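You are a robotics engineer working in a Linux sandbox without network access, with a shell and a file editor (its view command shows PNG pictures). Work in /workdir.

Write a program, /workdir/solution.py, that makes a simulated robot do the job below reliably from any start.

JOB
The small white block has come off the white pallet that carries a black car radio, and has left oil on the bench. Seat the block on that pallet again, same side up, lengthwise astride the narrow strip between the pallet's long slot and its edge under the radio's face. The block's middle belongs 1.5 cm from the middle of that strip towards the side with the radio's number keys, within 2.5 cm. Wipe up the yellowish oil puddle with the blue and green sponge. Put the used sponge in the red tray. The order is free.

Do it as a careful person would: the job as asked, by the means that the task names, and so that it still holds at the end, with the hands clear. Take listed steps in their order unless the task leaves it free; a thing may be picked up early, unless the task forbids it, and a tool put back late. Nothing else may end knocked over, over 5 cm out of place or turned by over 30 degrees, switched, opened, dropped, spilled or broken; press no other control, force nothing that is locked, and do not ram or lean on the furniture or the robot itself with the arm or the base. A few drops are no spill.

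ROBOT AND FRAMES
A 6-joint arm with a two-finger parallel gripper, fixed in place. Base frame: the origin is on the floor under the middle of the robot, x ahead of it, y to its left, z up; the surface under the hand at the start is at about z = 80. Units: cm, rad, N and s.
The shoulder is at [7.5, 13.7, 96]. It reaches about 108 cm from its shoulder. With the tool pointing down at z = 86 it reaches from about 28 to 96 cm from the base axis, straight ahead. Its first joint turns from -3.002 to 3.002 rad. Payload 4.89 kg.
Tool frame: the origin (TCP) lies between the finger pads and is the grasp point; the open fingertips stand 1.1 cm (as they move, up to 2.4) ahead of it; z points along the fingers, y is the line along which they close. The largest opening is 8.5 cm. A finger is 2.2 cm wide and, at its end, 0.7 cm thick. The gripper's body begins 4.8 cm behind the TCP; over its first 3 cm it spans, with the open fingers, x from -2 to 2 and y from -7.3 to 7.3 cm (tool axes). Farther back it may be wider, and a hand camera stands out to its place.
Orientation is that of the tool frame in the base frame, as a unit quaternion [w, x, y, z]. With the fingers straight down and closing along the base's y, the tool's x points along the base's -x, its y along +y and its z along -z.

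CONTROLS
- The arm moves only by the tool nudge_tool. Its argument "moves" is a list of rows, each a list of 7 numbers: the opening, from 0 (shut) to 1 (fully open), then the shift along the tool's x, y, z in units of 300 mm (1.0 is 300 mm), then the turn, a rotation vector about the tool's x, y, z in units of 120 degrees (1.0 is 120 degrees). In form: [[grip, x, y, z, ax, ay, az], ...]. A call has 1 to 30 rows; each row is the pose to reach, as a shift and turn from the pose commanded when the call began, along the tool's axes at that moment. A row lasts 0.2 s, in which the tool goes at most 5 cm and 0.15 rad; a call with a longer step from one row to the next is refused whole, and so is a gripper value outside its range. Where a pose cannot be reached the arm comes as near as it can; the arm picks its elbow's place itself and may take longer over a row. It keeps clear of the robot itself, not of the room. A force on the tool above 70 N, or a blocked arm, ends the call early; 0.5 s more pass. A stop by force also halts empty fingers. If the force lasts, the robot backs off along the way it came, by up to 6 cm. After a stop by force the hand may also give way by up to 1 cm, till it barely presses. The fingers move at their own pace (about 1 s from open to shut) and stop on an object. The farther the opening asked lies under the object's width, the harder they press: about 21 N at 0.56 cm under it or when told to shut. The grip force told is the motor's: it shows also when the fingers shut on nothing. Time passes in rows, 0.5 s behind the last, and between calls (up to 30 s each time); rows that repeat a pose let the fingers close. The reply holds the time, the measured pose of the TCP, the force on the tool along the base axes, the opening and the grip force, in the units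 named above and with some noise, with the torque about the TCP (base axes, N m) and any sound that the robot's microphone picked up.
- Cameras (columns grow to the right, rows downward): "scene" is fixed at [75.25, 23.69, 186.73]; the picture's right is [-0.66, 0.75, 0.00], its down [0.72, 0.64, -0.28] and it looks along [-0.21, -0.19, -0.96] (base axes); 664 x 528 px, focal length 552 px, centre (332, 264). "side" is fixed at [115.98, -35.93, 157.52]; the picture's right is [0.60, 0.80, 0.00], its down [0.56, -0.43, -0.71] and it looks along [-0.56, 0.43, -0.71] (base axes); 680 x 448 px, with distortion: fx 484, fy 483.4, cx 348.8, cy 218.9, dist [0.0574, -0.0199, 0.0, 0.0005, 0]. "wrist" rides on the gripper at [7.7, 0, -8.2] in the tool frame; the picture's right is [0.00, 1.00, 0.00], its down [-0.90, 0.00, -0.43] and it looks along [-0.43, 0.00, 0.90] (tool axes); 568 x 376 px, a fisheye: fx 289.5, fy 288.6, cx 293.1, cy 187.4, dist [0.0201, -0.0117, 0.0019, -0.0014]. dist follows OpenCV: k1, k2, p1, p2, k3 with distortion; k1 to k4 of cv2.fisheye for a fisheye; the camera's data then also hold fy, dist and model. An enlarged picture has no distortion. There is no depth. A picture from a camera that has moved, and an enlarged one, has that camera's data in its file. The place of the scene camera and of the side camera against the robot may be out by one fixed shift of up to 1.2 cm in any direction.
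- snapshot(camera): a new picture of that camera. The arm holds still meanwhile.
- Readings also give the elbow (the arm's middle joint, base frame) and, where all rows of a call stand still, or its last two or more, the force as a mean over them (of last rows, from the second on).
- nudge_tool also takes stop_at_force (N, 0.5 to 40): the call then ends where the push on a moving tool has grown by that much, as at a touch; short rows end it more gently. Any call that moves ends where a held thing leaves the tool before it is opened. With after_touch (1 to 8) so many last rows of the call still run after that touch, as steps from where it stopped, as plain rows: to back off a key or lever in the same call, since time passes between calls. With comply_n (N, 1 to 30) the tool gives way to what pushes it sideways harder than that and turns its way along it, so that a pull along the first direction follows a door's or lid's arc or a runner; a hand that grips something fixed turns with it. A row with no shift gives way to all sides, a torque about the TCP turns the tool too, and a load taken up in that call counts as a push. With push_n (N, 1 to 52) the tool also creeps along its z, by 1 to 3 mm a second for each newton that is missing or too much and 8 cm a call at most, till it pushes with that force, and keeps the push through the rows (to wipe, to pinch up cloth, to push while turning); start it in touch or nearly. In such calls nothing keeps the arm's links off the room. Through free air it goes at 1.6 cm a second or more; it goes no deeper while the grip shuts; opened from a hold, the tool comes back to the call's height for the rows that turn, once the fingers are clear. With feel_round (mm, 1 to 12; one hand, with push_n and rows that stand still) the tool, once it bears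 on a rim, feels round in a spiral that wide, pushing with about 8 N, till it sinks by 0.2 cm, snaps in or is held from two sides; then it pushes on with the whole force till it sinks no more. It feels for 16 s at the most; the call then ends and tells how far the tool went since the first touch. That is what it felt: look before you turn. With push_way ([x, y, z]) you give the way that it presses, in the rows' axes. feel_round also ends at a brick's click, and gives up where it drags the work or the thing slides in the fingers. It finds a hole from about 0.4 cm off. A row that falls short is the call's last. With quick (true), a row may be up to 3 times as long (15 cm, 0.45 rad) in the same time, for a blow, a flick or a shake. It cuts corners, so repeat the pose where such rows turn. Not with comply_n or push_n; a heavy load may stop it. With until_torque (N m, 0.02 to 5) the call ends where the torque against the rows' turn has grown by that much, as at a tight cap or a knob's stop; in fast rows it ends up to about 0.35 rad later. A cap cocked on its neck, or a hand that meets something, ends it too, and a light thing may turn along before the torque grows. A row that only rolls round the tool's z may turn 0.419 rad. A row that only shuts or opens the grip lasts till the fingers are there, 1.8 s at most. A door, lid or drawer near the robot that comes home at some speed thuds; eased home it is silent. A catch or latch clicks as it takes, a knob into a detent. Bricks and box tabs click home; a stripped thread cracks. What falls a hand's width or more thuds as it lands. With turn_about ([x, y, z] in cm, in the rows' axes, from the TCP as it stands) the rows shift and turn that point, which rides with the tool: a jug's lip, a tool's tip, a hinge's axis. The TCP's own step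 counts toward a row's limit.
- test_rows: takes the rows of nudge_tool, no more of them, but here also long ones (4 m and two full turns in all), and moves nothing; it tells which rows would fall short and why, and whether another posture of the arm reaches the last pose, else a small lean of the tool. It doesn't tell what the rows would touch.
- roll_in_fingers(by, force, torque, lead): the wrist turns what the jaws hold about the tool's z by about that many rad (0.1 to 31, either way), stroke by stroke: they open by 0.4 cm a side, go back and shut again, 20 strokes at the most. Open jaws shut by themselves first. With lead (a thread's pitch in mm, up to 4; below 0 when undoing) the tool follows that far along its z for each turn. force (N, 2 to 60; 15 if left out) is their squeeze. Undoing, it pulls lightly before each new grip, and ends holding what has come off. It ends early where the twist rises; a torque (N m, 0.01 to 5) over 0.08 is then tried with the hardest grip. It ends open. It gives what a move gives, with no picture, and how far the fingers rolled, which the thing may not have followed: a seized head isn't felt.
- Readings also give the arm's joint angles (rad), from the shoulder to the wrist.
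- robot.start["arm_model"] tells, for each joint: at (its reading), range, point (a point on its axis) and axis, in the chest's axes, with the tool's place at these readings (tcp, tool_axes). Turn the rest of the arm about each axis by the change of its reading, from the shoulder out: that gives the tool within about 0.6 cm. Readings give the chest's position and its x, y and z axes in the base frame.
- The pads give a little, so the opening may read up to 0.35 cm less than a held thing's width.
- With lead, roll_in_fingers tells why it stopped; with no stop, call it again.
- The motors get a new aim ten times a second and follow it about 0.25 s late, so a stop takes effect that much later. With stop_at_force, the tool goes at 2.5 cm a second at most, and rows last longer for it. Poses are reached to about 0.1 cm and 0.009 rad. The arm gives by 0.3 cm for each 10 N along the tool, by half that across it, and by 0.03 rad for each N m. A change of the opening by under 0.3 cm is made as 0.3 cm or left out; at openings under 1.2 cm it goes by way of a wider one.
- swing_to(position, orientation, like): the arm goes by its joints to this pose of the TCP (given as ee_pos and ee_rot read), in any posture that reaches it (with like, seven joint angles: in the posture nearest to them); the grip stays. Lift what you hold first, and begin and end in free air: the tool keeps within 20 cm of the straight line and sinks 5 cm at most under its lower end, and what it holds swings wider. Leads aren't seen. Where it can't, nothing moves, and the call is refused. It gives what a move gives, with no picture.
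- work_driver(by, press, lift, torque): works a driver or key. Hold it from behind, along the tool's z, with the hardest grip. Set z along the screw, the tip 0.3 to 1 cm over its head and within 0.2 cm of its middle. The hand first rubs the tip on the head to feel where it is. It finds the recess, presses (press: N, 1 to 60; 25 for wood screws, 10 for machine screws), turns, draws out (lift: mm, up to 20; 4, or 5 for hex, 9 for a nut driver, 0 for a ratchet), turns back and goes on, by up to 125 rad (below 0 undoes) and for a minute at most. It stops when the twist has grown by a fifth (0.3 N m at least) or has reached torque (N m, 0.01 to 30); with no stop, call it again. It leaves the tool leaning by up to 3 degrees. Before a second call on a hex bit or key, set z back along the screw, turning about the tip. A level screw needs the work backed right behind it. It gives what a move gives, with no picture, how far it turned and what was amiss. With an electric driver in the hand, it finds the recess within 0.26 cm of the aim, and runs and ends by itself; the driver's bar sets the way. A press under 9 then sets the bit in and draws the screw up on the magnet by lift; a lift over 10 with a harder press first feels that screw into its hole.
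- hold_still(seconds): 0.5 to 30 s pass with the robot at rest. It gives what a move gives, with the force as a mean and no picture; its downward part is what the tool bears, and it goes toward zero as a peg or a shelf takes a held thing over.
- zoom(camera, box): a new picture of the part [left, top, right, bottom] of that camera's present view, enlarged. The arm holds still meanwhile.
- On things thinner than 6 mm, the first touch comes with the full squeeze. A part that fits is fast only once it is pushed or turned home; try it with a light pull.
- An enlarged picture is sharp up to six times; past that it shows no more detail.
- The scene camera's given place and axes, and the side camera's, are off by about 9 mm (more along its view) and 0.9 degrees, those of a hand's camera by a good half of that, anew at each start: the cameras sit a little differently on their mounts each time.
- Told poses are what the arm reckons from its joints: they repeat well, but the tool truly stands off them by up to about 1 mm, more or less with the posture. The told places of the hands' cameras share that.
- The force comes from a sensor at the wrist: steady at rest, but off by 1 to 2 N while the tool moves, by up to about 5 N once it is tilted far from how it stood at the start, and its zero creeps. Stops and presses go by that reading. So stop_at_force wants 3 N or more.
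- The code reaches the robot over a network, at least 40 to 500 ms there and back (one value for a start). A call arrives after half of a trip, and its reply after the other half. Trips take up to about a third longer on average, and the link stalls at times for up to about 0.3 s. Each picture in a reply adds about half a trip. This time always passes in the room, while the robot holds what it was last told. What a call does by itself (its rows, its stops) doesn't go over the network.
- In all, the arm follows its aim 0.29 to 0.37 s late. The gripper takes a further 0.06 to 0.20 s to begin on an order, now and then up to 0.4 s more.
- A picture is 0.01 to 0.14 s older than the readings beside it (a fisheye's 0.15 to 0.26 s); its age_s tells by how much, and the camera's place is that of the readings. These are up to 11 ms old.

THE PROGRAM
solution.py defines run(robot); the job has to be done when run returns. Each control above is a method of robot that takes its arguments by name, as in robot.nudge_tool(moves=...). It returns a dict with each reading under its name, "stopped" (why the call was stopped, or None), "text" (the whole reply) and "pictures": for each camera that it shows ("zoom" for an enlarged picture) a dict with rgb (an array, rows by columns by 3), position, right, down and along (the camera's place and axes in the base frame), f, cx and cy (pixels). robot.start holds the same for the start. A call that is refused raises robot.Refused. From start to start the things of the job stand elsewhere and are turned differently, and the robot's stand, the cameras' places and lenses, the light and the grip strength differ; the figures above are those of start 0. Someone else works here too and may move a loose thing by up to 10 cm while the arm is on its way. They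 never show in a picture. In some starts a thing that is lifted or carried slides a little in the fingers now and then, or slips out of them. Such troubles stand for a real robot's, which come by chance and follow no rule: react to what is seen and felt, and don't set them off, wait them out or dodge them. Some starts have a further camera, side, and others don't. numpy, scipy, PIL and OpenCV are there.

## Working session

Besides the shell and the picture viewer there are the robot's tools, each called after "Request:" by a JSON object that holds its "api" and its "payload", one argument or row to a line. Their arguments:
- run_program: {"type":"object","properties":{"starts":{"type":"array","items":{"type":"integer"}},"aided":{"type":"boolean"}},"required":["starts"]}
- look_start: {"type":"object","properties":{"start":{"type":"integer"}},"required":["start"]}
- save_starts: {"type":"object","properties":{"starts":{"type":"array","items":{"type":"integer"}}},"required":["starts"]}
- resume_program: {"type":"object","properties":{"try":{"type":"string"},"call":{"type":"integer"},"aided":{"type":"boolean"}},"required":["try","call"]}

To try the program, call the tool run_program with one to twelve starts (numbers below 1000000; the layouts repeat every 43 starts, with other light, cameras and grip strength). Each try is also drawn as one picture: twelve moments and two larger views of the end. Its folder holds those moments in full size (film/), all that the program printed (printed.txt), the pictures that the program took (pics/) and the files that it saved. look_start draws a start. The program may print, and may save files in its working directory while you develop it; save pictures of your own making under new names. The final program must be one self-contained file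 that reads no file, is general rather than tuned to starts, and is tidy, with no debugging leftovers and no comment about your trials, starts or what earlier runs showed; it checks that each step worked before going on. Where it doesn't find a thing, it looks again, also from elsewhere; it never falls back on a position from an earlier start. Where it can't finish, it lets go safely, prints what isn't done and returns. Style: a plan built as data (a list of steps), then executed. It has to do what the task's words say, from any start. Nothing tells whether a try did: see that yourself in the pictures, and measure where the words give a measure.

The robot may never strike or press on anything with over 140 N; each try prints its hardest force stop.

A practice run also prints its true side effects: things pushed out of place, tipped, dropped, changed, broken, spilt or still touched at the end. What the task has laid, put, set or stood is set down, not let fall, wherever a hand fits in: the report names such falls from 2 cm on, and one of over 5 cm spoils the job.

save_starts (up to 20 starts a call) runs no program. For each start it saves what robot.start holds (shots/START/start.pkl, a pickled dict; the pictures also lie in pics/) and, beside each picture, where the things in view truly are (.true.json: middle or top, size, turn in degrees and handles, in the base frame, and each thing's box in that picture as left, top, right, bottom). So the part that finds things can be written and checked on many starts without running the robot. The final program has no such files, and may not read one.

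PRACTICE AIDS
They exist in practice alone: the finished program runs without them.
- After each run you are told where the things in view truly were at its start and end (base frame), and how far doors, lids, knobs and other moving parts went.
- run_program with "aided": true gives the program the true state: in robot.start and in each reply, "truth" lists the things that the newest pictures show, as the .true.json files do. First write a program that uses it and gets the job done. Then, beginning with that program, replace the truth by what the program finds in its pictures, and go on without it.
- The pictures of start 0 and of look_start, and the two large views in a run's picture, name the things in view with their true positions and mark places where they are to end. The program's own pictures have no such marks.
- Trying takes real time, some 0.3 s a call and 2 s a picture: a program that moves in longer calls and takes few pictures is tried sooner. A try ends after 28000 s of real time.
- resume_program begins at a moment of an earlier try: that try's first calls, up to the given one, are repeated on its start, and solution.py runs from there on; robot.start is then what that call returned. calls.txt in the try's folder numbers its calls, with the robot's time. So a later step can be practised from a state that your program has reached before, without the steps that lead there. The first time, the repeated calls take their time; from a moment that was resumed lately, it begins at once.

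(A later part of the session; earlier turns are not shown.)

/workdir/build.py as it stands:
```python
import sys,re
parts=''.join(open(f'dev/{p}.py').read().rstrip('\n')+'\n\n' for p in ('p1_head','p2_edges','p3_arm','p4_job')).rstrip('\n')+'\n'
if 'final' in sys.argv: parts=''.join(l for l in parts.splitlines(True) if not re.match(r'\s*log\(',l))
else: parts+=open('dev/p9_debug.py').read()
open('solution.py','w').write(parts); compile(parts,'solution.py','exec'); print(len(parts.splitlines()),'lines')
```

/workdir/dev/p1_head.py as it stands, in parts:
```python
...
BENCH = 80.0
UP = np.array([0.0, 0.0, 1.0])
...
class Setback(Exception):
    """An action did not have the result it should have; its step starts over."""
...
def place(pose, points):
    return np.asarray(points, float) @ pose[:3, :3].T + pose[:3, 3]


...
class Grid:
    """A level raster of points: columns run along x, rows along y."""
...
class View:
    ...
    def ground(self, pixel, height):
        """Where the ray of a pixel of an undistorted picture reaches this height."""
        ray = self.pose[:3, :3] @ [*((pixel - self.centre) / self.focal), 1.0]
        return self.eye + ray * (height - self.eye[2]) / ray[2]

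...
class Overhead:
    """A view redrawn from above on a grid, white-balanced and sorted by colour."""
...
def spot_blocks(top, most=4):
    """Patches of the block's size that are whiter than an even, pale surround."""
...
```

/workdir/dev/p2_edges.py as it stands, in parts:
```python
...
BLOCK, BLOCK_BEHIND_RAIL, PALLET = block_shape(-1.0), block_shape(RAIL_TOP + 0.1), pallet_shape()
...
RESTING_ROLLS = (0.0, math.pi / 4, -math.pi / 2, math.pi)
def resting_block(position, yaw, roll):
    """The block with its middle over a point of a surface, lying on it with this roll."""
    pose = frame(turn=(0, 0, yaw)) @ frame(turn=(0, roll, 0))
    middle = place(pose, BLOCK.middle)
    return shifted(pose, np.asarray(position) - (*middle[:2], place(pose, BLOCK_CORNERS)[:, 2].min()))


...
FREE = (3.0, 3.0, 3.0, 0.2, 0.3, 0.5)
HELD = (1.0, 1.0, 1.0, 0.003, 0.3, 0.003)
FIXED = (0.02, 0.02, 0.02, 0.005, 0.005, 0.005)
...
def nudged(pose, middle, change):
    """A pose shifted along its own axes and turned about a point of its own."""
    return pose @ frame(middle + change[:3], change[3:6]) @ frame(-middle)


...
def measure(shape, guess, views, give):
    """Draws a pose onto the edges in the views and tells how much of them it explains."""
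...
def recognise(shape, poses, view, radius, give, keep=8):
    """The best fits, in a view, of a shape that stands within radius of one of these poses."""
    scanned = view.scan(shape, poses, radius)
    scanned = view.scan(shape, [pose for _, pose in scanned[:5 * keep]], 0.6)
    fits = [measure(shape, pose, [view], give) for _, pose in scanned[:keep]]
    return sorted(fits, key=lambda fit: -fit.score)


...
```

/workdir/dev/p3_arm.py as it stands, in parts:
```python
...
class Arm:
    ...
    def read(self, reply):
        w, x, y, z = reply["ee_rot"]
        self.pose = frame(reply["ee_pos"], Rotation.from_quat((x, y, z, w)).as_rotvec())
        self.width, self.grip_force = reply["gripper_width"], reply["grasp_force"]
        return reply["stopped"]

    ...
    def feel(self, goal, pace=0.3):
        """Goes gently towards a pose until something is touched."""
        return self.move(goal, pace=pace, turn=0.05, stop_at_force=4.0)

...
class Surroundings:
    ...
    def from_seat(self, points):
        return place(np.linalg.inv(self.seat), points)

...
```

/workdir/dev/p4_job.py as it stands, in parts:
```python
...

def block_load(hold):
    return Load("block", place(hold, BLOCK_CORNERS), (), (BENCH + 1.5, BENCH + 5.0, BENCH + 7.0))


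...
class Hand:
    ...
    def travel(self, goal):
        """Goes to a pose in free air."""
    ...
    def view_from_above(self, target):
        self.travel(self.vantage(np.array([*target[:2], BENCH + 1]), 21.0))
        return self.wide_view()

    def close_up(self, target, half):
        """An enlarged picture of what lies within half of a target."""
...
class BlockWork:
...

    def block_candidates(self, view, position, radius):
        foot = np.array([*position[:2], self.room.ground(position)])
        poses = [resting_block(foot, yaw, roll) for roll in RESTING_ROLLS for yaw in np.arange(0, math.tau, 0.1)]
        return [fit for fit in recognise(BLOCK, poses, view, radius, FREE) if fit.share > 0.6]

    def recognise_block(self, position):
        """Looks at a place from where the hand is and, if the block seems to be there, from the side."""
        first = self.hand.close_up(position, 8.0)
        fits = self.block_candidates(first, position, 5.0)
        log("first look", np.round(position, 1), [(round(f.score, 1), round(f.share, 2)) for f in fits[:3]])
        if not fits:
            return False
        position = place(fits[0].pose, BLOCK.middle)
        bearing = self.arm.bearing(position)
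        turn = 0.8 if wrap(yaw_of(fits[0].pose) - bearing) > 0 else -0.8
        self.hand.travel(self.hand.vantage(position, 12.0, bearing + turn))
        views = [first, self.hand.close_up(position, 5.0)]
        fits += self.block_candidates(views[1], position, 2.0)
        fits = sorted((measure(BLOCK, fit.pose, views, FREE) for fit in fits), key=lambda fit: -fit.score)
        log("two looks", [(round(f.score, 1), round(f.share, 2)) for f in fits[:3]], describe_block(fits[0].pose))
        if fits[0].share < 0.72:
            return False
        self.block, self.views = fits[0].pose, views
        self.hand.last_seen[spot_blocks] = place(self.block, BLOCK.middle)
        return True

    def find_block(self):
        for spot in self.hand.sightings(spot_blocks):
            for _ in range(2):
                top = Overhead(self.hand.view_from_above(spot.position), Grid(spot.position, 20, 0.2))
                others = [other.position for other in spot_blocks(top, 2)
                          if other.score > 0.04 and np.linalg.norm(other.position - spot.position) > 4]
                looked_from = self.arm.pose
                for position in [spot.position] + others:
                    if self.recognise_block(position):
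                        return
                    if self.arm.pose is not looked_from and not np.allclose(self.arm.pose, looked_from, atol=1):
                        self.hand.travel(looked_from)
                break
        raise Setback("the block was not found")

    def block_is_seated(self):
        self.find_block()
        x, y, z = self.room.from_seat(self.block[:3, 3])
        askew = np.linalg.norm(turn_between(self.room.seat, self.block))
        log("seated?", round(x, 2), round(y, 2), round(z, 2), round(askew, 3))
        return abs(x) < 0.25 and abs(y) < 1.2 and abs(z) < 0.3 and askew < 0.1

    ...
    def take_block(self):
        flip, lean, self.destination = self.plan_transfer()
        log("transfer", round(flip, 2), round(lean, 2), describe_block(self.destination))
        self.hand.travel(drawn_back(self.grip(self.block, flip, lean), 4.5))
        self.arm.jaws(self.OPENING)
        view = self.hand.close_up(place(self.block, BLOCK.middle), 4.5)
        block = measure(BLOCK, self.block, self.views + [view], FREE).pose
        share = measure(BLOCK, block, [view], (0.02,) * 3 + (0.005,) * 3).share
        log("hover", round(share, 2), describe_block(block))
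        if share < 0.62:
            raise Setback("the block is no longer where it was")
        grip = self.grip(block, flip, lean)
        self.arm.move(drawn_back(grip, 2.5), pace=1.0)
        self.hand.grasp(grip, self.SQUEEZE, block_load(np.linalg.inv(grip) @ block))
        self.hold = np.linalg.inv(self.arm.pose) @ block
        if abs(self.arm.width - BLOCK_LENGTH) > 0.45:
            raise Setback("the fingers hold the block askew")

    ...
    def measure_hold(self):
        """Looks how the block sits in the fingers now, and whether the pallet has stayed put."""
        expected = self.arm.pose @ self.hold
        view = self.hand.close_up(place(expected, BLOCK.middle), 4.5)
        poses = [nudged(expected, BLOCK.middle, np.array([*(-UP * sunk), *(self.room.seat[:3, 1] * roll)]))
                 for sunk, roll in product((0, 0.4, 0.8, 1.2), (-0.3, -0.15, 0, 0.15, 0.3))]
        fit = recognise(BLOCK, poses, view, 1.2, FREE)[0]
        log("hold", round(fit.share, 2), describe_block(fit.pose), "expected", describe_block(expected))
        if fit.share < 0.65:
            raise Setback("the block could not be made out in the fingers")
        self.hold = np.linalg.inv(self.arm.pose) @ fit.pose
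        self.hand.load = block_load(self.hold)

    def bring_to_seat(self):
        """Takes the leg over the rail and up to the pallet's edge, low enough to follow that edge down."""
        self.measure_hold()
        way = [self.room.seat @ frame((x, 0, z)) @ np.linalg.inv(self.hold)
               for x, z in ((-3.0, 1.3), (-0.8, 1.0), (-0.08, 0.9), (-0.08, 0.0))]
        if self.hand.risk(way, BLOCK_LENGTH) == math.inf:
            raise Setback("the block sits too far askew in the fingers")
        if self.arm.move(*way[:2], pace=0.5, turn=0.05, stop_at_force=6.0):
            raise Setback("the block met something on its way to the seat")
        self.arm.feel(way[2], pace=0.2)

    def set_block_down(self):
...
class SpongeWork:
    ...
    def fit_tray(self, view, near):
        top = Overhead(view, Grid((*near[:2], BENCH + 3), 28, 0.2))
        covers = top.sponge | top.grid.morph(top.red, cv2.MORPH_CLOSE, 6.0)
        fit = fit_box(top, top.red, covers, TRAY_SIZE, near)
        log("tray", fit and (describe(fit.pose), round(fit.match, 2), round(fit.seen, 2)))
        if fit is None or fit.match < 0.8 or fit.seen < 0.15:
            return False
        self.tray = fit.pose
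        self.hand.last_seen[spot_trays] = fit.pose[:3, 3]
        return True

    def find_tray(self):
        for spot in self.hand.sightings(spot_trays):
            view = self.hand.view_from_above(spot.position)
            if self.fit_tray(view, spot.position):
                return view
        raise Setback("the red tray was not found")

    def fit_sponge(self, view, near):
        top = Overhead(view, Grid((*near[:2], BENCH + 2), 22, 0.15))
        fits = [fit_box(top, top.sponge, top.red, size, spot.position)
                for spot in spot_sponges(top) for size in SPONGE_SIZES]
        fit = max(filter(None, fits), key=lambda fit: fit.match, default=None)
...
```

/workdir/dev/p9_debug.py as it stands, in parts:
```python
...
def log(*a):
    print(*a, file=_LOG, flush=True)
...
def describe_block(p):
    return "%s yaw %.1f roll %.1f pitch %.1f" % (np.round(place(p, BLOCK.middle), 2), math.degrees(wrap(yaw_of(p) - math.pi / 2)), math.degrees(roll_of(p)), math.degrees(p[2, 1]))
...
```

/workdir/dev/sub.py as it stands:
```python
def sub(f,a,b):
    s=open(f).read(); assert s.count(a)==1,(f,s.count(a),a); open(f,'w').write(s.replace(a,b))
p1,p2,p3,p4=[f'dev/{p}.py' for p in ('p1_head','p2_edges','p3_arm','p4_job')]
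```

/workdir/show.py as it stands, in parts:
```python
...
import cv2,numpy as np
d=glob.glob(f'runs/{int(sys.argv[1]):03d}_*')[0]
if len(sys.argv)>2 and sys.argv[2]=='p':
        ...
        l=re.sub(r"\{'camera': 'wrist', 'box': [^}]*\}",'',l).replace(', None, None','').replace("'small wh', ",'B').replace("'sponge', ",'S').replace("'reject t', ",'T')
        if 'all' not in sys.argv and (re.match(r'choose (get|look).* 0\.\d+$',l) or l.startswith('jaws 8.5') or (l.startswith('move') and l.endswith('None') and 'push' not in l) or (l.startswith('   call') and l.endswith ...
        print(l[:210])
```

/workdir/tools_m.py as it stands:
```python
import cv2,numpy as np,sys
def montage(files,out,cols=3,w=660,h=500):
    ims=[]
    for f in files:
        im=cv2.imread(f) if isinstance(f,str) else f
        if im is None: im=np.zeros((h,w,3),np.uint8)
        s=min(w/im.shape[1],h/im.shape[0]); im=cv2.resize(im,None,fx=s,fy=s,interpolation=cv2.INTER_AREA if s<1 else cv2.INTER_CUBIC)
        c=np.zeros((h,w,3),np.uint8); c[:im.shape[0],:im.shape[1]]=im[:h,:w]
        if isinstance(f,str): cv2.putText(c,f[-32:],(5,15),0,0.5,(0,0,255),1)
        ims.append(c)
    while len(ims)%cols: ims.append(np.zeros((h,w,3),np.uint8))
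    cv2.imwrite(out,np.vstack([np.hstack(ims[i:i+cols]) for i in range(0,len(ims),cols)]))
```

```bash
cd /workdir; python3 - <<'E'
exec(open('dev/sub.py').read())
sub(p4,'''    def block_candidates(self, view, position, radius):
        foot = np.array([*position[:2], self.room.ground(position)])
        poses = [resting_block(foot, yaw, roll) for roll in RESTING_ROLLS for yaw in np.arange(0, math.tau, 0.1)]
        return [fit for fit in recognise(BLOCK, poses, view, radius, FREE) if fit.share > 0.6]
''','''    def shape_at(self, position):
        return BLOCK_BEHIND_RAIL if abs(self.room.from_seat(position)[0]) < 1.2 else BLOCK

    def block_candidates(self, view, position, radius):
        foot = np.array([*position[:2], self.room.ground(position)])
        poses = [resting_block(foot, yaw, roll) for roll in RESTING_ROLLS for yaw in np.arange(0, math.tau, 0.1)]
        return [fit for fit in recognise(self.shape_at(position), poses, view, radius, FREE) if fit.share > 0.55]
''')
sub(p4,'''        fits = sorted((measure(BLOCK, fit.pose, views, FREE) for fit in fits), key=lambda fit: -fit.score)
''','''        fits = sorted((measure(self.shape_at(position), fit.pose, views, FREE) for fit in fits), key=lambda fit: -fit.score)
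''')
sub(p4,'if fits[0].share < 0.72:','if fits[0].share < 0.68:')
sub(p4,'''            for _ in range(2):
                top = Overhead(self.hand.view_from_above(spot.position), Grid(spot.position, 20, 0.2))
                others = [other.position for other in spot_blocks(top, 2)
                          if other.score > 0.04 and np.linalg.norm(other.position - spot.position) > 4]
                looked_from = self.arm.pose
                for position in [spot.position] + others:
                    if self.recognise_block(position):
                        return
                    if self.arm.pose is not looked_from and not np.allclose(self.arm.pose, looked_from, atol=1):
                        self.hand.travel(looked_from)
                break
''','''            view = self.hand.view_from_above(spot.position)
            lookout = self.arm.pose
            if self.recognise_block(spot.position):
                return
            for other in spot_blocks(Overhead(view, Grid((*spot.position[:2], BENCH + 1.5), 20, 0.2)), 2):
                self.hand.travel(lookout)
                if self.recognise_block(other.position):
                    return
''')
sub(p4,'return abs(x) < 0.25 and abs(y) < 1.2 and abs(z) < 0.3 and askew < 0.1','return abs(x + 0.1) < 0.3 and abs(y) < 1.2 and abs(z) < 0.3 and askew < 0.08')
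sub(p4,'''        view = self.hand.close_up(place(self.block, BLOCK.middle), 4.5)
        block = measure(BLOCK, self.block, self.views + [view], FREE).pose
        share = measure(BLOCK, block, [view], (0.02,) * 3 + (0.005,) * 3).share
''','''        middle = place(self.block, BLOCK.middle)
        view = self.hand.close_up(middle, 4.5)
        block = measure(self.shape_at(middle), self.block, self.views + [view], FREE).pose
        share = measure(self.shape_at(middle), block, [view], FIXED).share
''')
sub(p4,'if share < 0.62:','if share < 0.55:')
sub(p4,'''        self.hold = np.linalg.inv(self.arm.pose) @ block
''','''        self.hold = squared(np.linalg.inv(self.arm.pose) @ block)
''')
sub(p4,'''def block_load(hold):''','''def squared(hold):
    """The block's pose in the tool frame, centred and set square as the closing fingers leave it."""
    x, y = hold[:3, 0] * (1, 0, 1), np.sign(hold[:3, 1]) * (0, 1, 0)
    x /= np.linalg.norm(x)
    return np.vstack([np.column_stack([x, y, np.cross(x, y), hold[:3, 3] * (1, 0, 1)]), hold[3]])


def block_load(hold):''')
sub(p4,'''        poses = [nudged(expected, BLOCK.middle, np.array([*(-UP * sunk), *(self.room.seat[:3, 1] * roll)]))
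                 for sunk, roll in product((0, 0.4, 0.8, 1.2), (-0.3, -0.15, 0, 0.15, 0.3))]
        fit = recognise(BLOCK, poses, view, 1.2, FREE)[0]
        log("hold", round(fit.share, 2), describe_block(fit.pose), "expected", describe_block(expected))
        if fit.share < 0.65:
            raise Setback("the block could not be made out in the fingers")
        self.hold = np.linalg.inv(self.arm.pose) @ fit.pose
''','''        poses = [nudged(expected, BLOCK.middle, np.array([0, 0, -sunk, 0, roll, 0]))
                 for sunk, roll in product((0, 0.3, 0.6, 0.9, 1.2), (-0.3, -0.15, 0, 0.15, 0.3))]
        fits = [measure(BLOCK, expected, [view], HELD)] + recognise(BLOCK, poses, view, 0.6, HELD)
        slid = [np.linalg.norm(place(fit.pose, BLOCK.middle) - place(expected, BLOCK.middle)) for fit in fits]
        distance, fit = max(zip(slid, fits), key=lambda pair: pair[1].score - pair[0] ** 2)
        log("hold", round(fit.share, 2), round(distance, 2), describe_block(fit.pose), "expected", describe_block(expected))
        if fit.share < 0.62 or distance > 1.8:
            raise Setback("the block could not be made out in the fingers")
        self.hold = squared(np.linalg.inv(self.arm.pose) @ fit.pose)
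''')
sub(p4,'((-3.0, 1.3), (-0.8, 1.0), (-0.08, 0.9), (-0.08, 0.0))','((-3.0, 1.3), (-0.7, 0.85), (0.3, 0.8), (0.0, 0.0))')
sub(p4,'''        self.arm.feel(way[2], pace=0.2)
''','''        self.arm.feel(way[2], pace=0.1)
        log("edge at", np.round(self.room.from_seat((self.arm.pose @ self.hold)[:3, 3]), 2))
''')
sub(p4,'fit.seen < 0.15','fit.seen < 0.03')
E
python3 build.py
```

```text
1496 lines
```

Request:
{"api": "run_program", "payload": {
  "starts": [0,1,2],
  "aided": true
}}

```text
start 0: the program ran to its end; ended at 363 s after 252 calls; force stops 0; side effects: none; picture: runs/008_start0/film.png
truly, at the start (base frame, cm): small white edge block middle [84.9, 0.9, 80.9], turned 63.0 degrees; pallet front edge top [90.7, 16.8, 80.0], turned -45.0 degrees; sponge middle [40.2, 12.0, 81.6]; reject tray middle [73.2, -20.3, 82.7], turned 4.0 degrees; scan button middle [46.9, 28.8, 82.6], slid to -0.0 (shut 0.0, open 0.2); yellow code scanner middle [47.7, 27.9, 81.3], turned -45.0 degrees; radio power key middle [87.0, 28.5, 93.6], slid to -0.0 (shut 0.0, open 0.1); radio fm key middle [86.2, 29.1, 92.0], slid to -0.0 (shut 0.0, open 0.1); radio am key middle [87.4, 27.6, 92.0], slid to -0.0 (shut 0.0, open 0.1); radio aux key middle [86.0, 29.0, 90.4], slid to -0.0 (shut 0.0, open 0.1); radio disc key middle [87.3, 27.5, 90.4], slid to -0.0 (shut 0.0, open 0.1); radio mute key middle [85.8, 28.8, 88.8], slid to -0.0 (shut 0.0, open 0.1); radio upper left soft key middle [88.9, 25.5, 90.2], slid to -0.0 (shut 0.0, open 0.1); radio test key middle [87.1, 27.3, 88.8], slid to -0.0 (shut 0.0, open 0.1); radio lower left soft key middle [88.7, 25.3, 88.1], slid to -0.0 (shut 0.0, open 0.1); radio volume knob middle [85.7, 27.4,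 85.5], turned to 0.0 degrees (shut 0.0, open 270.0)
truly, at the end (base frame, cm): small white edge block middle [91.0, 16.7, 80.9], turned -45.0 degrees; pallet front edge top [90.7, 16.8, 80.0], turned -45.0 degrees; sponge middle [73.0, -20.4, 82.0]; reject tray middle [73.2, -20.3, 82.7], turned 4.0 degrees; screwdriver bit middle [91.9, -18.7, 83.1], turned to -0.0 degrees (shut 0.0, open 360.0); screwdriver chuck middle [93.7, -20.5, 83.1], slid to -0.0 (shut 0.0, open 0.3); screwdriver direction slider middle [98.1, -24.9, 85.3], slid to 0.0 (shut 0.0, open 0.9); steel screw dish middle [96.9, -11.3, 80.9], turned -45.0 degrees; electric screwdriver middle [100.7, -27.5, 83.1], turned -45.0 degrees; green start button middle [105.1, -21.9, 86.6], slid to -0.0 (shut 0.0, open 0.4); red stop button middle [108.4, -25.2, 86.6], slid to -0.0 (shut 0.0, open 0.4); belt direction switch middle [112.1, -28.9, 87.0], turned to 45.0 degrees (shut -45.0, open 45.0)
truly, parts that move: scan button slides from 0 (shut) to 2 (open) mm: -0 at the start, -0 to -0 on the way, -0 at the end; radio power key slides from 0 (shut) to 1 (open) mm: -0 at the start, -0 to -0 on the way, -0 at the end; radio fm key slides from 0 (shut) to 1 (open) mm: -0 at the start, -0 to -0 on the way, -0 at the end; radio am key slides from 0 (shut) to 1 (open) mm: -0 at the start, -0 to -0 on the way, -0 at the end; radio aux key slides from 0 (shut) to 1 (open) mm: -0 at the start, -0 to -0 on the way, -0 at the end; radio disc key slides from 0 (shut) to 1 (open) mm: -0 at the start, -0 to -0 on the way, -0 at the end; radio mute key slides from 0 (shut) to 1 (open) mm: -0 at the start, -0 to -0 on the way, -0 at the end; radio upper left soft key slides from 0 (shut) to 1 (open) mm: -0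 at the start, -0 to -0 on the way, -0 at the end
setback: the block is no longer where it was
setback: there is no safe way to look at it
setback: there is no safe way to look at it
setback: there is no safe way to look at it
setback: the block is no longer where it was
setback: there is no safe way to look at it
setback: there is no safe way to look at it
setback: there is no safe way to look at it
setback: the block is no longer where it was
done: the pallet is measured
done: the block is seated on the pallet
done: the oil is wiped up
done: the sponge lies in the red tray

start 1: the program ran to its end; ended at 172 s after 113 calls; force stops 0; side effects: none; picture: runs/008_start1/film.png
truly, at the start (base frame, cm): small white edge block middle [95.4, 1.5, 80.9], turned 24.0 degrees; pallet front edge top [97.8, 16.8, 80.0], turned -45.0 degrees; sponge middle [45.3, 14.3, 81.6]; reject tray middle [86.6, -28.4, 82.7], turned -174.0 degrees; scan button middle [54.0, 28.8, 82.6], slid to -0.0 (shut 0.0, open 0.2); yellow code scanner middle [54.8, 27.9, 81.3], turned -45.0 degrees
truly, at the end (base frame, cm): small white edge block middle [98.0, 16.8, 80.9], turned -45.0 degrees; pallet front edge top [97.8, 16.8, 80.0], turned -45.0 degrees; sponge middle [86.6, -28.3, 82.0]; reject tray middle [86.6, -28.4, 82.7], turned -174.0 degrees; screwdriver bit middle [99.0, -18.8, 83.1], turned to -0.0 degrees (shut 0.0, open 360.0); screwdriver chuck middle [100.8, -20.6, 83.1], slid to -0.0 (shut 0.0, open 0.3); screwdriver direction slider middle [105.1, -24.9, 85.3], slid to 0.0 (shut 0.0, open 0.9); electric screwdriver middle [107.8, -27.6, 83.1], turned -45.0 degrees; green start button middle [112.1, -21.9, 86.6], slid to -0.0 (shut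 0.0, open 0.4); steel screw dish middle [103.9, -11.3, 80.9], turned -45.0 degrees; red stop button middle [115.5, -25.2, 86.6], slid to -0.0 (shut 0.0, open 0.4); belt direction switch middle [119.1, -28.9, 87.0], turned to 45.0 degrees (shut -45.0, open 45.0); belt speed dial middle [123.0, -32.8, 87.0], turned to 0.0 degrees (shut -135.0, open 135.0); main switch middle [126.0, -28.1, 87.0], turned to 90.0 degrees (shut 0.0, open 90.0)
truly, parts that move: scan button slides from 0 (shut) to 2 (open) mm: -0 at the start, -0 to -0 on the way, -0 at the end; radio power key slides from 0 (shut) to 1 (open) mm: -0 at the start, -0 to -0 on the way, -0 at the end; radio am key slides from 0 (shut) to 1 (open) mm: -0 at the start, -0 to -0 on the way, -0 at the end; radio upper left soft key slides from 0 (shut) to 1 (open) mm: -0 at the start, -0 to -0 on the way, -0 at the end; radio fm key slides from 0 (shut) to 1 (open) mm: -0 at the start, -0 to -0 on the way, -0 at the end; radio disc key slides from 0 (shut) to 1 (open) mm: -0 at the start, -0 to -0 on the way, -0 at the end; radio aux key slides from 0 (shut) to 1 (open) mm: -0 at the start, -0 to -0 on the way, -0 at the end; radio lower left soft key slides from 0 (shut) to 1 (open) mm: -0 at the start, -0 to -0 on the way, -0 at the end
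setback: the block is no longer where it was
done: the pallet is measured
done: the block is seated on the pallet
done: the oil is wiped up
done: the sponge lies in the red tray

start 2: the program ran to its end; ended at 196 s after 121 calls; force stops 0; side effects: none; picture: runs/008_start2/film.png
truly, at the start (base frame, cm): small white edge block middle [87.2, -1.6, 80.9], turned 41.0 degrees; pallet front edge top [90.7, 16.8, 80.0], turned -45.0 degrees; sponge middle [71.5, 8.8, 81.6]; reject tray middle [75.1, -20.6, 82.7], turned -23.0 degrees; scan button middle [46.9, 28.8, 82.6], slid to -0.0 (shut 0.0, open 0.2); yellow code scanner middle [47.7, 27.9, 81.3], turned -45.0 degrees; radio power key middle [87.0, 28.5, 93.6], slid to -0.0 (shut 0.0, open 0.1); radio fm key middle [86.2, 29.1, 92.0], slid to -0.0 (shut 0.0, open 0.1); radio am key middle [87.4, 27.6, 92.0], slid to -0.0 (shut 0.0, open 0.1); radio aux key middle [86.0, 29.0, 90.4], slid to -0.0 (shut 0.0, open 0.1); radio disc key middle [87.3, 27.4, 90.4], slid to -0.0 (shut 0.0, open 0.1); radio mute key middle [85.9, 28.8, 88.8], slid to -0.0 (shut 0.0, open 0.1); label printer plug middle [37.0, 46.2, 86.2], turned -45.0 degrees; radio test key middle [87.1, 27.3, 88.8], slid to -0.0 (shut 0.0, open 0.1); radio upper left soft key middle [88.9, 25.5, 90.2], slid to -0.0 (shut 0.0, open 0.1); radio volume knob middle [85.7, 27.4, 85.5], turned to 0.0 degrees (shut 0.0, open 270.0)
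truly, at the end (base frame, cm): small white edge block middle [90.9, 16.8, 80.9], turned -45.0 degrees; pallet front edge top [90.7, 16.8, 80.0], turned -45.0 degrees; sponge middle [74.8, -20.6, 82.0]; reject tray middle [75.1, -20.6, 82.7], turned -23.0 degrees; screwdriver bit middle [91.9, -18.8, 83.1], turned to -0.0 degrees (shut 0.0, open 360.0); screwdriver chuck middle [93.7, -20.6, 83.1], slid to -0.0 (shut 0.0, open 0.3); screwdriver direction slider middle [98.1, -24.9, 85.3], slid to 0.0 (shut 0.0, open 0.9); steel screw dish middle [96.9, -11.3, 80.9], turned -45.0 degrees; electric screwdriver middle [100.7, -27.6, 83.1], turned -45.0 degrees; green start button middle [105.1, -21.9, 86.6], slid to -0.0 (shut 0.0, open 0.4); red stop button middle [108.4, -25.2, 86.6], slid to -0.0 (shut 0.0, open 0.4); belt direction switch middle [112.1, -28.9, 87.0], turned to 45.0 degrees (shut -45.0, open 45.0); radio eject key middle [100.6, 14.9, 93.6], slid to -0.0 (shut 0.0, open 0.1); radio number three key middle [101.6, 13.7, 92.1], slid to -0.0 (shut 0.0, open 0.1); radio number two key middle [100.5, 14.7, 92.1], slid to -0.0 (shut 0.0, open 0.1); radio number six key middle [101.5, 13.6, 90.7], slid to -0.0 (shut 0.0, open 0.1)
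truly, parts that move: scan button slides from 0 (shut) to 2 (open) mm: -0 at the start, -0 to -0 on the way, -0 at the end; radio power key slides from 0 (shut) to 1 (open) mm: -0 at the start, -0 to -0 on the way, -0 at the end; radio fm key slides from 0 (shut) to 1 (open) mm: -0 at the start, -0 to -0 on the way, -0 at the end; radio am key slides from 0 (shut) to 1 (open) mm: -0 at the start, -0 to -0 on the way, -0 at the end; radio aux key slides from 0 (shut) to 1 (open) mm: -0 at the start, -0 to -0 on the way, -0 at the end; radio disc key slides from 0 (shut) to 1 (open) mm: -0 at the start, -0 to -0 on the way, -0 at the end; radio mute key slides from 0 (shut) to 1 (open) mm: -0 at the start, -0 to -0 on the way, -0 at the end; radio test key slides from 0 (shut) to 1 (open) mm: -0 at the start, -0 to -0 on the way, -0 at the end
setback: the block sits too far askew in the fingers
done: the pallet is measured
done: the block is seated on the pallet
done: the oil is wiped up
done: the sponge lies in the red tray
```

```bash
cd /workdir; sed -i "s|d=glob.glob(f'runs/{int(sys.argv\[1\]):03d}_\*')\[0\]|r,_,s=sys.argv[1].partition('.'); d=glob.glob(f'runs/{int(r):03d}_start{s or \"*\"}')[0]|" show.py
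sed -i "s|^def rdir(r).*|def rdir(r):\n    r,_,s=str(r).partition('.'); return glob.glob(f'runs/{int(r):03d}_start{s or \"*\"}')[0]|" dev/t_lib.py
sed -i "s|        if 'all' not in|        if 'all' not in sys.argv: l=re.sub(r', \\\\(S\\\\[.*','',l) if 'zoom' in l else l\n        if 'all' not in|" show.py
python3 show.py 8.0 | sed -n '/mount/,/spot_puddles/p' | grep -v -e '^jaws 6' -e 'snapshot' | head -90
```

```text
mount [0.09 0.06 0.07] [-0.0048  0.0049  0.0009] [90.87 16.65 79.96] yaw 44.6 0.69
sighting spot_blocks 0.21 [83.  1. 81.]
PIC 6 call 17 zoom  [(B[84.9, 0.9, 80.9], 63.0, 0)
first look [83.  1. 81.] [(13.1, 0.93), (13.1, 0.93), (13.1, 0.93)]
PIC 7 call 20 zoom  [(B[84.9, 0.9, 80.9], 63.0, 0)
two looks [(11.1, 0.86), (11.1, 0.86), (11.1, 0.85)] [84.93  0.79 80.75] yaw 62.5 roll 9.6 pitch -2.9
seated? -15.28 -7.24 -0.14 1.883
choose take the block 0.2
transfer 0.0 0.19 [87.67 13.49 82.5 ] yaw -45.4 roll -0.0 pitch 0.0
PIC 8 call 25 zoom  [(B[74.9, 1.1, 80.9], 60.0, 0)
hover 0.18 [84.93  0.78 80.73] yaw 62.2 roll 9.5 pitch -2.0
PRINT setback: the block is no longer where it was
PIC 10 call 35 zoom  [(B[74.9, 1.1, 80.9], 60.0, 0)
first look [84.9  0.8 80.7] []
PIC 11 call 38 zoom  [(B[74.9, 1.1, 80.9], 60.0, 0)
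first look [100.5  10.8  81.5] [(5.5, 0.63), (5.2, 0.63), (4.7, 0.64)]
choose look at it inf
PRINT setback: there is no safe way to look at it
PIC 13 call 45 zoom  [(B[74.9, 1.1, 80.9], 60.0, 0)
first look [84.9  0.8 80.7] []
PIC 14 call 48 zoom  [(B[74.9, 1.1, 80.9], 60.0, 0)
first look [100.5  10.8  81.5] [(8.6, 0.69), (4.9, 0.65), (3.5, 0.59)]
choose look at it inf
PRINT setback: there is no safe way to look at it
PIC 16 call 55 zoom  [(B[74.9, 1.1, 80.9], 60.0, 0)
first look [84.9  0.8 80.7] []
PIC 17 call 58 zoom  [(B[74.9, 1.1, 80.9], 60.0, 0)
first look [100.3  10.8  81.5] [(13.5, 0.81), (13.1, 0.8), (9.9, 0.73)]
choose look at it inf
PRINT setback: there is no safe way to look at it
PIC 19 call 65 zoom  [(B[74.9, 1.1, 80.9], 60.0, 0)
first look [84.9  0.8 80.7] []
PIC 20 call 68 zoom  [(B[74.9, 1.1, 80.9], 60.0, 0)
first look [100.5  10.6  81.5] [(9.7, 0.72), (6.7, 0.65), (6.3, 0.69)]
choose look at it 3.29
PIC 21 call 71 zoom  [(B[74.9, 1.1, 80.9], 60.0, 0)
two looks [(3.8, 0.71), (0.3, 0.51), (0.1, 0.5)] [94.77 10.5  81.52] yaw 135.2 roll 175.0 pitch -0.8
seated? -1.47 -7.13 2.42 3.127
choose take the block 6.76
transfer 3.14 0.12 [79.5   8.24 80.94] yaw -45.4 roll -178.1 pitch 0.0
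PIC 22 call 76 zoom  [(B[74.9, 1.1, 80.9], 60.0, 0)
hover 0.27 [94.74 10.5  81.54] yaw 135.9 roll 174.9 pitch -1.7
PRINT setback: the block is no longer where it was
PIC 24 call 85 zoom  [(B[74.9, 1.1, 80.9], 60.0, 0)
first look [94.8 10.5 81.5] [(3.8, 0.61), (2.6, 0.57)]
PIC 25 call 88 zoom  [(B[74.9, 1.1, 80.9], 60.0, 0)
two looks [(6.0, 0.67), (3.3, 0.62), (3.0, 0.59)] [91.98 11.48 84.62] yaw -43.7 roll 162.7 pitch 5.1
PIC 26 call 91 zoom  [(B[74.9, 1.1, 80.9], 60.0, 0)
first look [96.  -9.5 81.5] []
PIC 27 call 94 zoom  [(B[74.9, 1.1, 80.9], 60.0, 0)
first look [100.4  11.1  81.5] [(6.1, 0.69), (4.4, 0.61), (4.0, 0.6)]
choose look at it inf
PRINT setback: there is no safe way to look at it
PIC 29 call 101 zoom  [(B[74.9, 1.1, 80.9], 60.0, 0)
first look [94.8 10.5 81.5] [(4.4, 0.62), (3.9, 0.6), (2.9, 0.58)]
PIC 30 call 104 zoom  [(B[74.9, 1.1, 80.9], 60.0, 0)
two looks [(3.2, 0.64), (1.9, 0.57), (1.1, 0.55)] [90.88 16.41 80.55] yaw -46.6 roll 160.9 pitch -3.6
PIC 31 call 107 zoom  [(B[74.9, 1.1, 80.9], 60.0, 0)
first look [96.  -9.5 81.5] []
PIC 32 call 110 zoom  [(B[74.9, 1.1, 80.9], 60.0, 0)
first look [100.4  11.1  81.5] [(5.7, 0.68), (5.4, 0.65), (4.7, 0.65)]
choose look at it inf
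PRINT setback: there is no safe way to look at it
PIC 34 call 117 zoom  [(B[74.9, 1.1, 80.9], 60.0, 0)
first look [94.8 10.5 81.5] [(2.9, 0.58), (2.4, 0.56), (2.2, 0.57)]
PIC 35 call 120 zoom  [(B[74.9, 1.1, 80.9], 60.0, 0)
two looks [(2.9, 0.67), (2.7, 0.62), (2.2, 0.58)] [92.63 13.81 79.5 ] yaw 134.6 roll -175.6 pitch 0.1
PIC 36 call 123 zoom  [(B[74.9, 1.1, 80.9], 60.0, 0)
first look [96.  -9.5 81.5] []
PIC 37 call 126 zoom  [(B[74.9, 1.1, 80.9], 60.0, 0)
first look [100.4  11.1  81.5] [(6.0, 0.66), (5.5, 0.67), (4.8, 0.65)]
choose look at it inf
PRINT setback: there is no safe way to look at it
PIC 39 call 133 zoom  [(B[74.9, 1.1, 80.9], 60.0, 0)
first look [94.8 10.5 81.5] [(5.6, 0.66), (4.8, 0.63), (3.6, 0.62)]
PIC 40 call 136 zoom  [(B[74.9, 1.1, 80.9], 60.0, 0)
two looks [(3.8, 0.69), (2.3, 0.59), (1.9, 0.6)] [90.76 16.42 80.72] yaw -45.1 roll 160.5 pitch 0.6
seated? -0.54 -0.09 1.57 2.802
choose take the block 4.65
transfer 3.14 -0.72 [79.5   8.24 81.49] yaw -45.4 roll -144.5 pitch 0.0
PIC 41 call 142 zoom  [(B[74.9, 1.1, 80.9], 60.0, 0)
hover 0.29 [90.73 16.3  80.93] yaw -43.2 roll 159.3 pitch 4.8
PRINT setback: the block is no longer where it was
PIC 43 call 152 zoom  [(B[74.9, 1.1, 80.9], 60.0, 0)
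first look [90.8 16.4 80.7] [(3.7, 0.66), (3.0, 0.63), (2.7, 0.62)]
PIC 44 call 155 zoom  [(B[74.9, 1.1, 80.9], 60.0, 0)
two looks [(3.1, 0.62), (2.5, 0.58), (2.4, 0.58)] [95.35 24.74 81.34] yaw -46.2 roll 49.2 pitch -0.1
PIC 45 call 158 zoom  [(B[74.9, 1.1, 80.9], 60.0, 0)
first look [75.4 26.8 81.5] [(3.5, 0.61), (3.4, 0.61), (3.3, 0.6)]
PIC 46 call 161 zoom  [(B[74.9, 1.1, 80.9], 60.0, 0)
```

```bash
cd /workdir; python3 show.py 8.0 p 6 7 9 10 11 21;  python3 show.py 8.1 | sed -n '/mount/,/spot_puddles/p' | grep -v -e '^jaws 6' -e 'snapshot' | head -50; echo; python3 show.py 8.2 | sed -n '/mount/,/spot_puddles/p' | grep -v -e '^jaws 6' -e 'snapshot' | head -50
```

```text
mount [-0.27 -0.9  -0.13] [ 0.0013 -0.0007  0.0059] [97.9  16.77 79.97] yaw 44.7 0.65
sighting spot_blocks 0.13 [94.8  1.8 81. ]
PIC 6 call 17 zoom  [(B[95.4, 1.5, 80.9], 24.0, 0)
first look [94.8  1.8 81. ] [(12.1, 0.89), (12.1, 0.89), (12.1, 0.89)]
PIC 7 call 20 zoom  [(B[95.4, 1.5, 80.9], 24.0, 0)
two looks [(12.5, 0.9), (12.4, 0.89), (12.4, 0.89)] [95.33  1.58 80.8 ] yaw 24.1 roll -0.4 pitch -0.8
seated? -12.49 -9.0 -0.1 1.213
choose take the block 1.71
transfer 0.0 -0.12 [79.42  1.33 80.91] yaw -45.3 roll -0.4 pitch 0.0
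PIC 8 call 25 zoom  [(B[89.1, 4.8, 80.9], 20.0, 0)
hover 0.09 [95.34  1.58 80.8 ] yaw 24.1 roll -0.4 pitch -1.0
PRINT setback: the block is no longer where it was
PIC 10 call 34 zoom  [(B[89.1, 4.8, 80.9], 20.0, 0)
first look [95.3  1.6 80.8] []
PIC 11 call 37 zoom  [(B[89.1, 4.8, 80.9], 20.0, 0)
first look [88.7  5.  81.5] [(13.9, 0.94), (13.9, 0.94), (13.9, 0.94)]
PIC 12 call 40 zoom  [(B[89.1, 4.8, 80.9], 20.0, 0)
two looks [(14.1, 0.94), (13.9, 0.94), (13.9, 0.94)] [89.09  4.89 80.71] yaw 19.8 roll -0.0 pitch -1.2
seated? -14.6 -2.27 -0.19 1.138
choose take the block 0.12
transfer 0.0 0.36 [94.7  13.61 82.5 ] yaw -45.3 roll -0.0 pitch 0.0
PIC 13 call 45 zoom  [(B[89.1, 4.8, 80.9], 20.0, 0)
hover 0.93 [89.06  4.87 80.8 ] yaw 19.9 roll -0.2 pitch -0.2
jaws 4.25 5.01 23.9
PIC 14 call 52 zoom  [(B[94.6, 13.5, 82.6], -45.0, 0)
hold 0.9 0.1 [94.59 13.55 82.47] yaw -45.5 roll -0.6 pitch -0.1 expected [94.69 13.55 82.46] yaw -45.5 roll 0.2 pitch -0.1
move 11 [96.92 15.77 83.5 ] yaw 0.79 lean 0.33 side -0.00 5.01 23.5 {g: 4.0} stopped in row 11: TOUCH
edge at [ 0.11 -0.02  0.82]
move 6 [96.91 15.73 82.88] yaw 0.79 lean 0.34 side -0.00 5.01 23.8 {g: 4.0} stopped in row 5: TOUCH
set down at 0.19 [97.99 16.8  81.11] yaw -44.8 roll 0.5 pitch -0.3
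PIC 16 call 65 zoom  [(B[98.0, 16.8, 80.9], -45.0, 0)
first look [98.  16.8 81.1] [(10.0, 0.93), (8.8, 0.87), (5.3, 0.72)]
PIC 17 call 68 zoom  [(B[98.0, 16.8, 80.9], -45.0, 0)
two looks [(8.4, 0.87), (8.2, 0.87), (8.2, 0.86)] [97.89 16.81 80.89] yaw -45.1 roll -0.5 pitch 0.3
seated? 0.02 0.03 -0.01 0.01
sighting spot_puddles 0.78 [67.  -8.9 81. ]

mount [0.44 0.09 0.03] [-0.0039  0.0057  0.0024] [90.73 16.67 80.17] yaw 44.6 0.72
sighting spot_blocks 0.15 [87.5 -1.8 81. ]
PIC 6 call 17 zoom  [(B[87.2, -1.6, 80.9], 41.0, 0)
first look [87.5 -1.8 81. ] [(13.6, 0.95), (13.6, 0.95), (13.3, 0.94)]
PIC 7 call 20 zoom  [(B[87.2, -1.6, 80.9], 41.0, 0)
two looks [(12.1, 0.89), (12.1, 0.89), (11.9, 0.88)] [87.18 -1.56 80.85] yaw 41.2 roll 4.3 pitch -5.1
seated? -15.24 -10.58 -0.05 1.512
choose take the block 0.37
transfer 0.0 0.2 [87.52 13.52 82.5 ] yaw -45.4 roll -0.0 pitch 0.0
PIC 8 call 25 zoom  [(B[87.2, -1.6, 80.9], 41.0, 0)
hover 0.93 [87.06 -1.58 81.01] yaw 40.9 roll -0.1 pitch -0.3
jaws 4.25 4.99 26.2
PIC 9 call 33 zoom  [(B[87.5, 13.4, 82.4], -45.0, 1)
hold 0.88 0.11 [87.43 13.48 82.53] yaw -45.4 roll 0.4 pitch -0.0 expected [87.53 13.5  82.49] yaw -45.4 roll 0.4 pitch -0.1
PRINT setback: the block sits too far askew in the fingers
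move 9 [80.61 -1.66 82.51] yaw 0.78 lean 0.19 side -0.00 4.99 26.4 {g: 4.0} stopped in row 8: TOUCH
PIC 11 call 46 zoom  [(B[81.4, -0.9, 80.9], -45.0, 0)
first look [81.4 -0.8 81. ] [(13.1, 0.91), (12.8, 0.9), (12.8, 0.9)]
PIC 12 call 49 zoom  [(B[81.4, -0.9, 80.9], -45.0, 0)
two looks [(12.5, 0.92), (12.5, 0.92), (12.5, 0.92)] [81.31 -0.85 81.01] yaw -45.5 roll -0.3 pitch -0.5
seated? -19.0 -5.89 0.11 0.01
choose take the block 0.02
transfer 0.0 0.37 [87.52 13.52 82.5 ] yaw -45.4 roll -0.0 pitch 0.0
PIC 13 call 54 zoom  [(B[81.4, -0.9, 80.9], -45.0, 0)
hover 0.95 [81.32 -0.86 81.01] yaw -45.4 roll -0.4 pitch 0.0
jaws 4.25 4.99 26.0
PIC 14 call 61 zoom  [(B[87.5, 13.5, 82.4], -45.0, 1)
hold 0.88 0.07 [87.51 13.57 82.51] yaw -45.7 roll -0.3 pitch 0.2 expected [87.47 13.52 82.49] yaw -45.6 roll -0.1 pitch 0.2
edge at [ 0.21 -0.04  0.81]
move 6 [89.76 15.75 82.84] yaw 0.78 lean 0.35 side 0.00 4.99 26.5 {g: 4.0} stopped in row 4: TOUCH
set down at 0.38 [90.84 16.83 81.28] yaw -45.2 roll 0.1 pitch 0.1
PIC 16 call 74 zoom  [(B[90.9, 16.8, 80.9], -45.0, 0)
first look [90.8 16.8 81.3] [(9.7, 0.91), (8.3, 0.85), (6.6, 0.78)]
PIC 17 call 77 zoom  [(B[90.9, 16.8, 80.9], -45.0, 0)
two looks [(8.9, 0.89), (8.9, 0.89), (8.9, 0.89)] [90.73 16.84 80.96] yaw -45.6 roll -0.8 pitch -0.7
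seated? 0.13 0.1 0.06 0.019
sighting spot_puddles 0.8 [63.2 -6.9 81. ]
```

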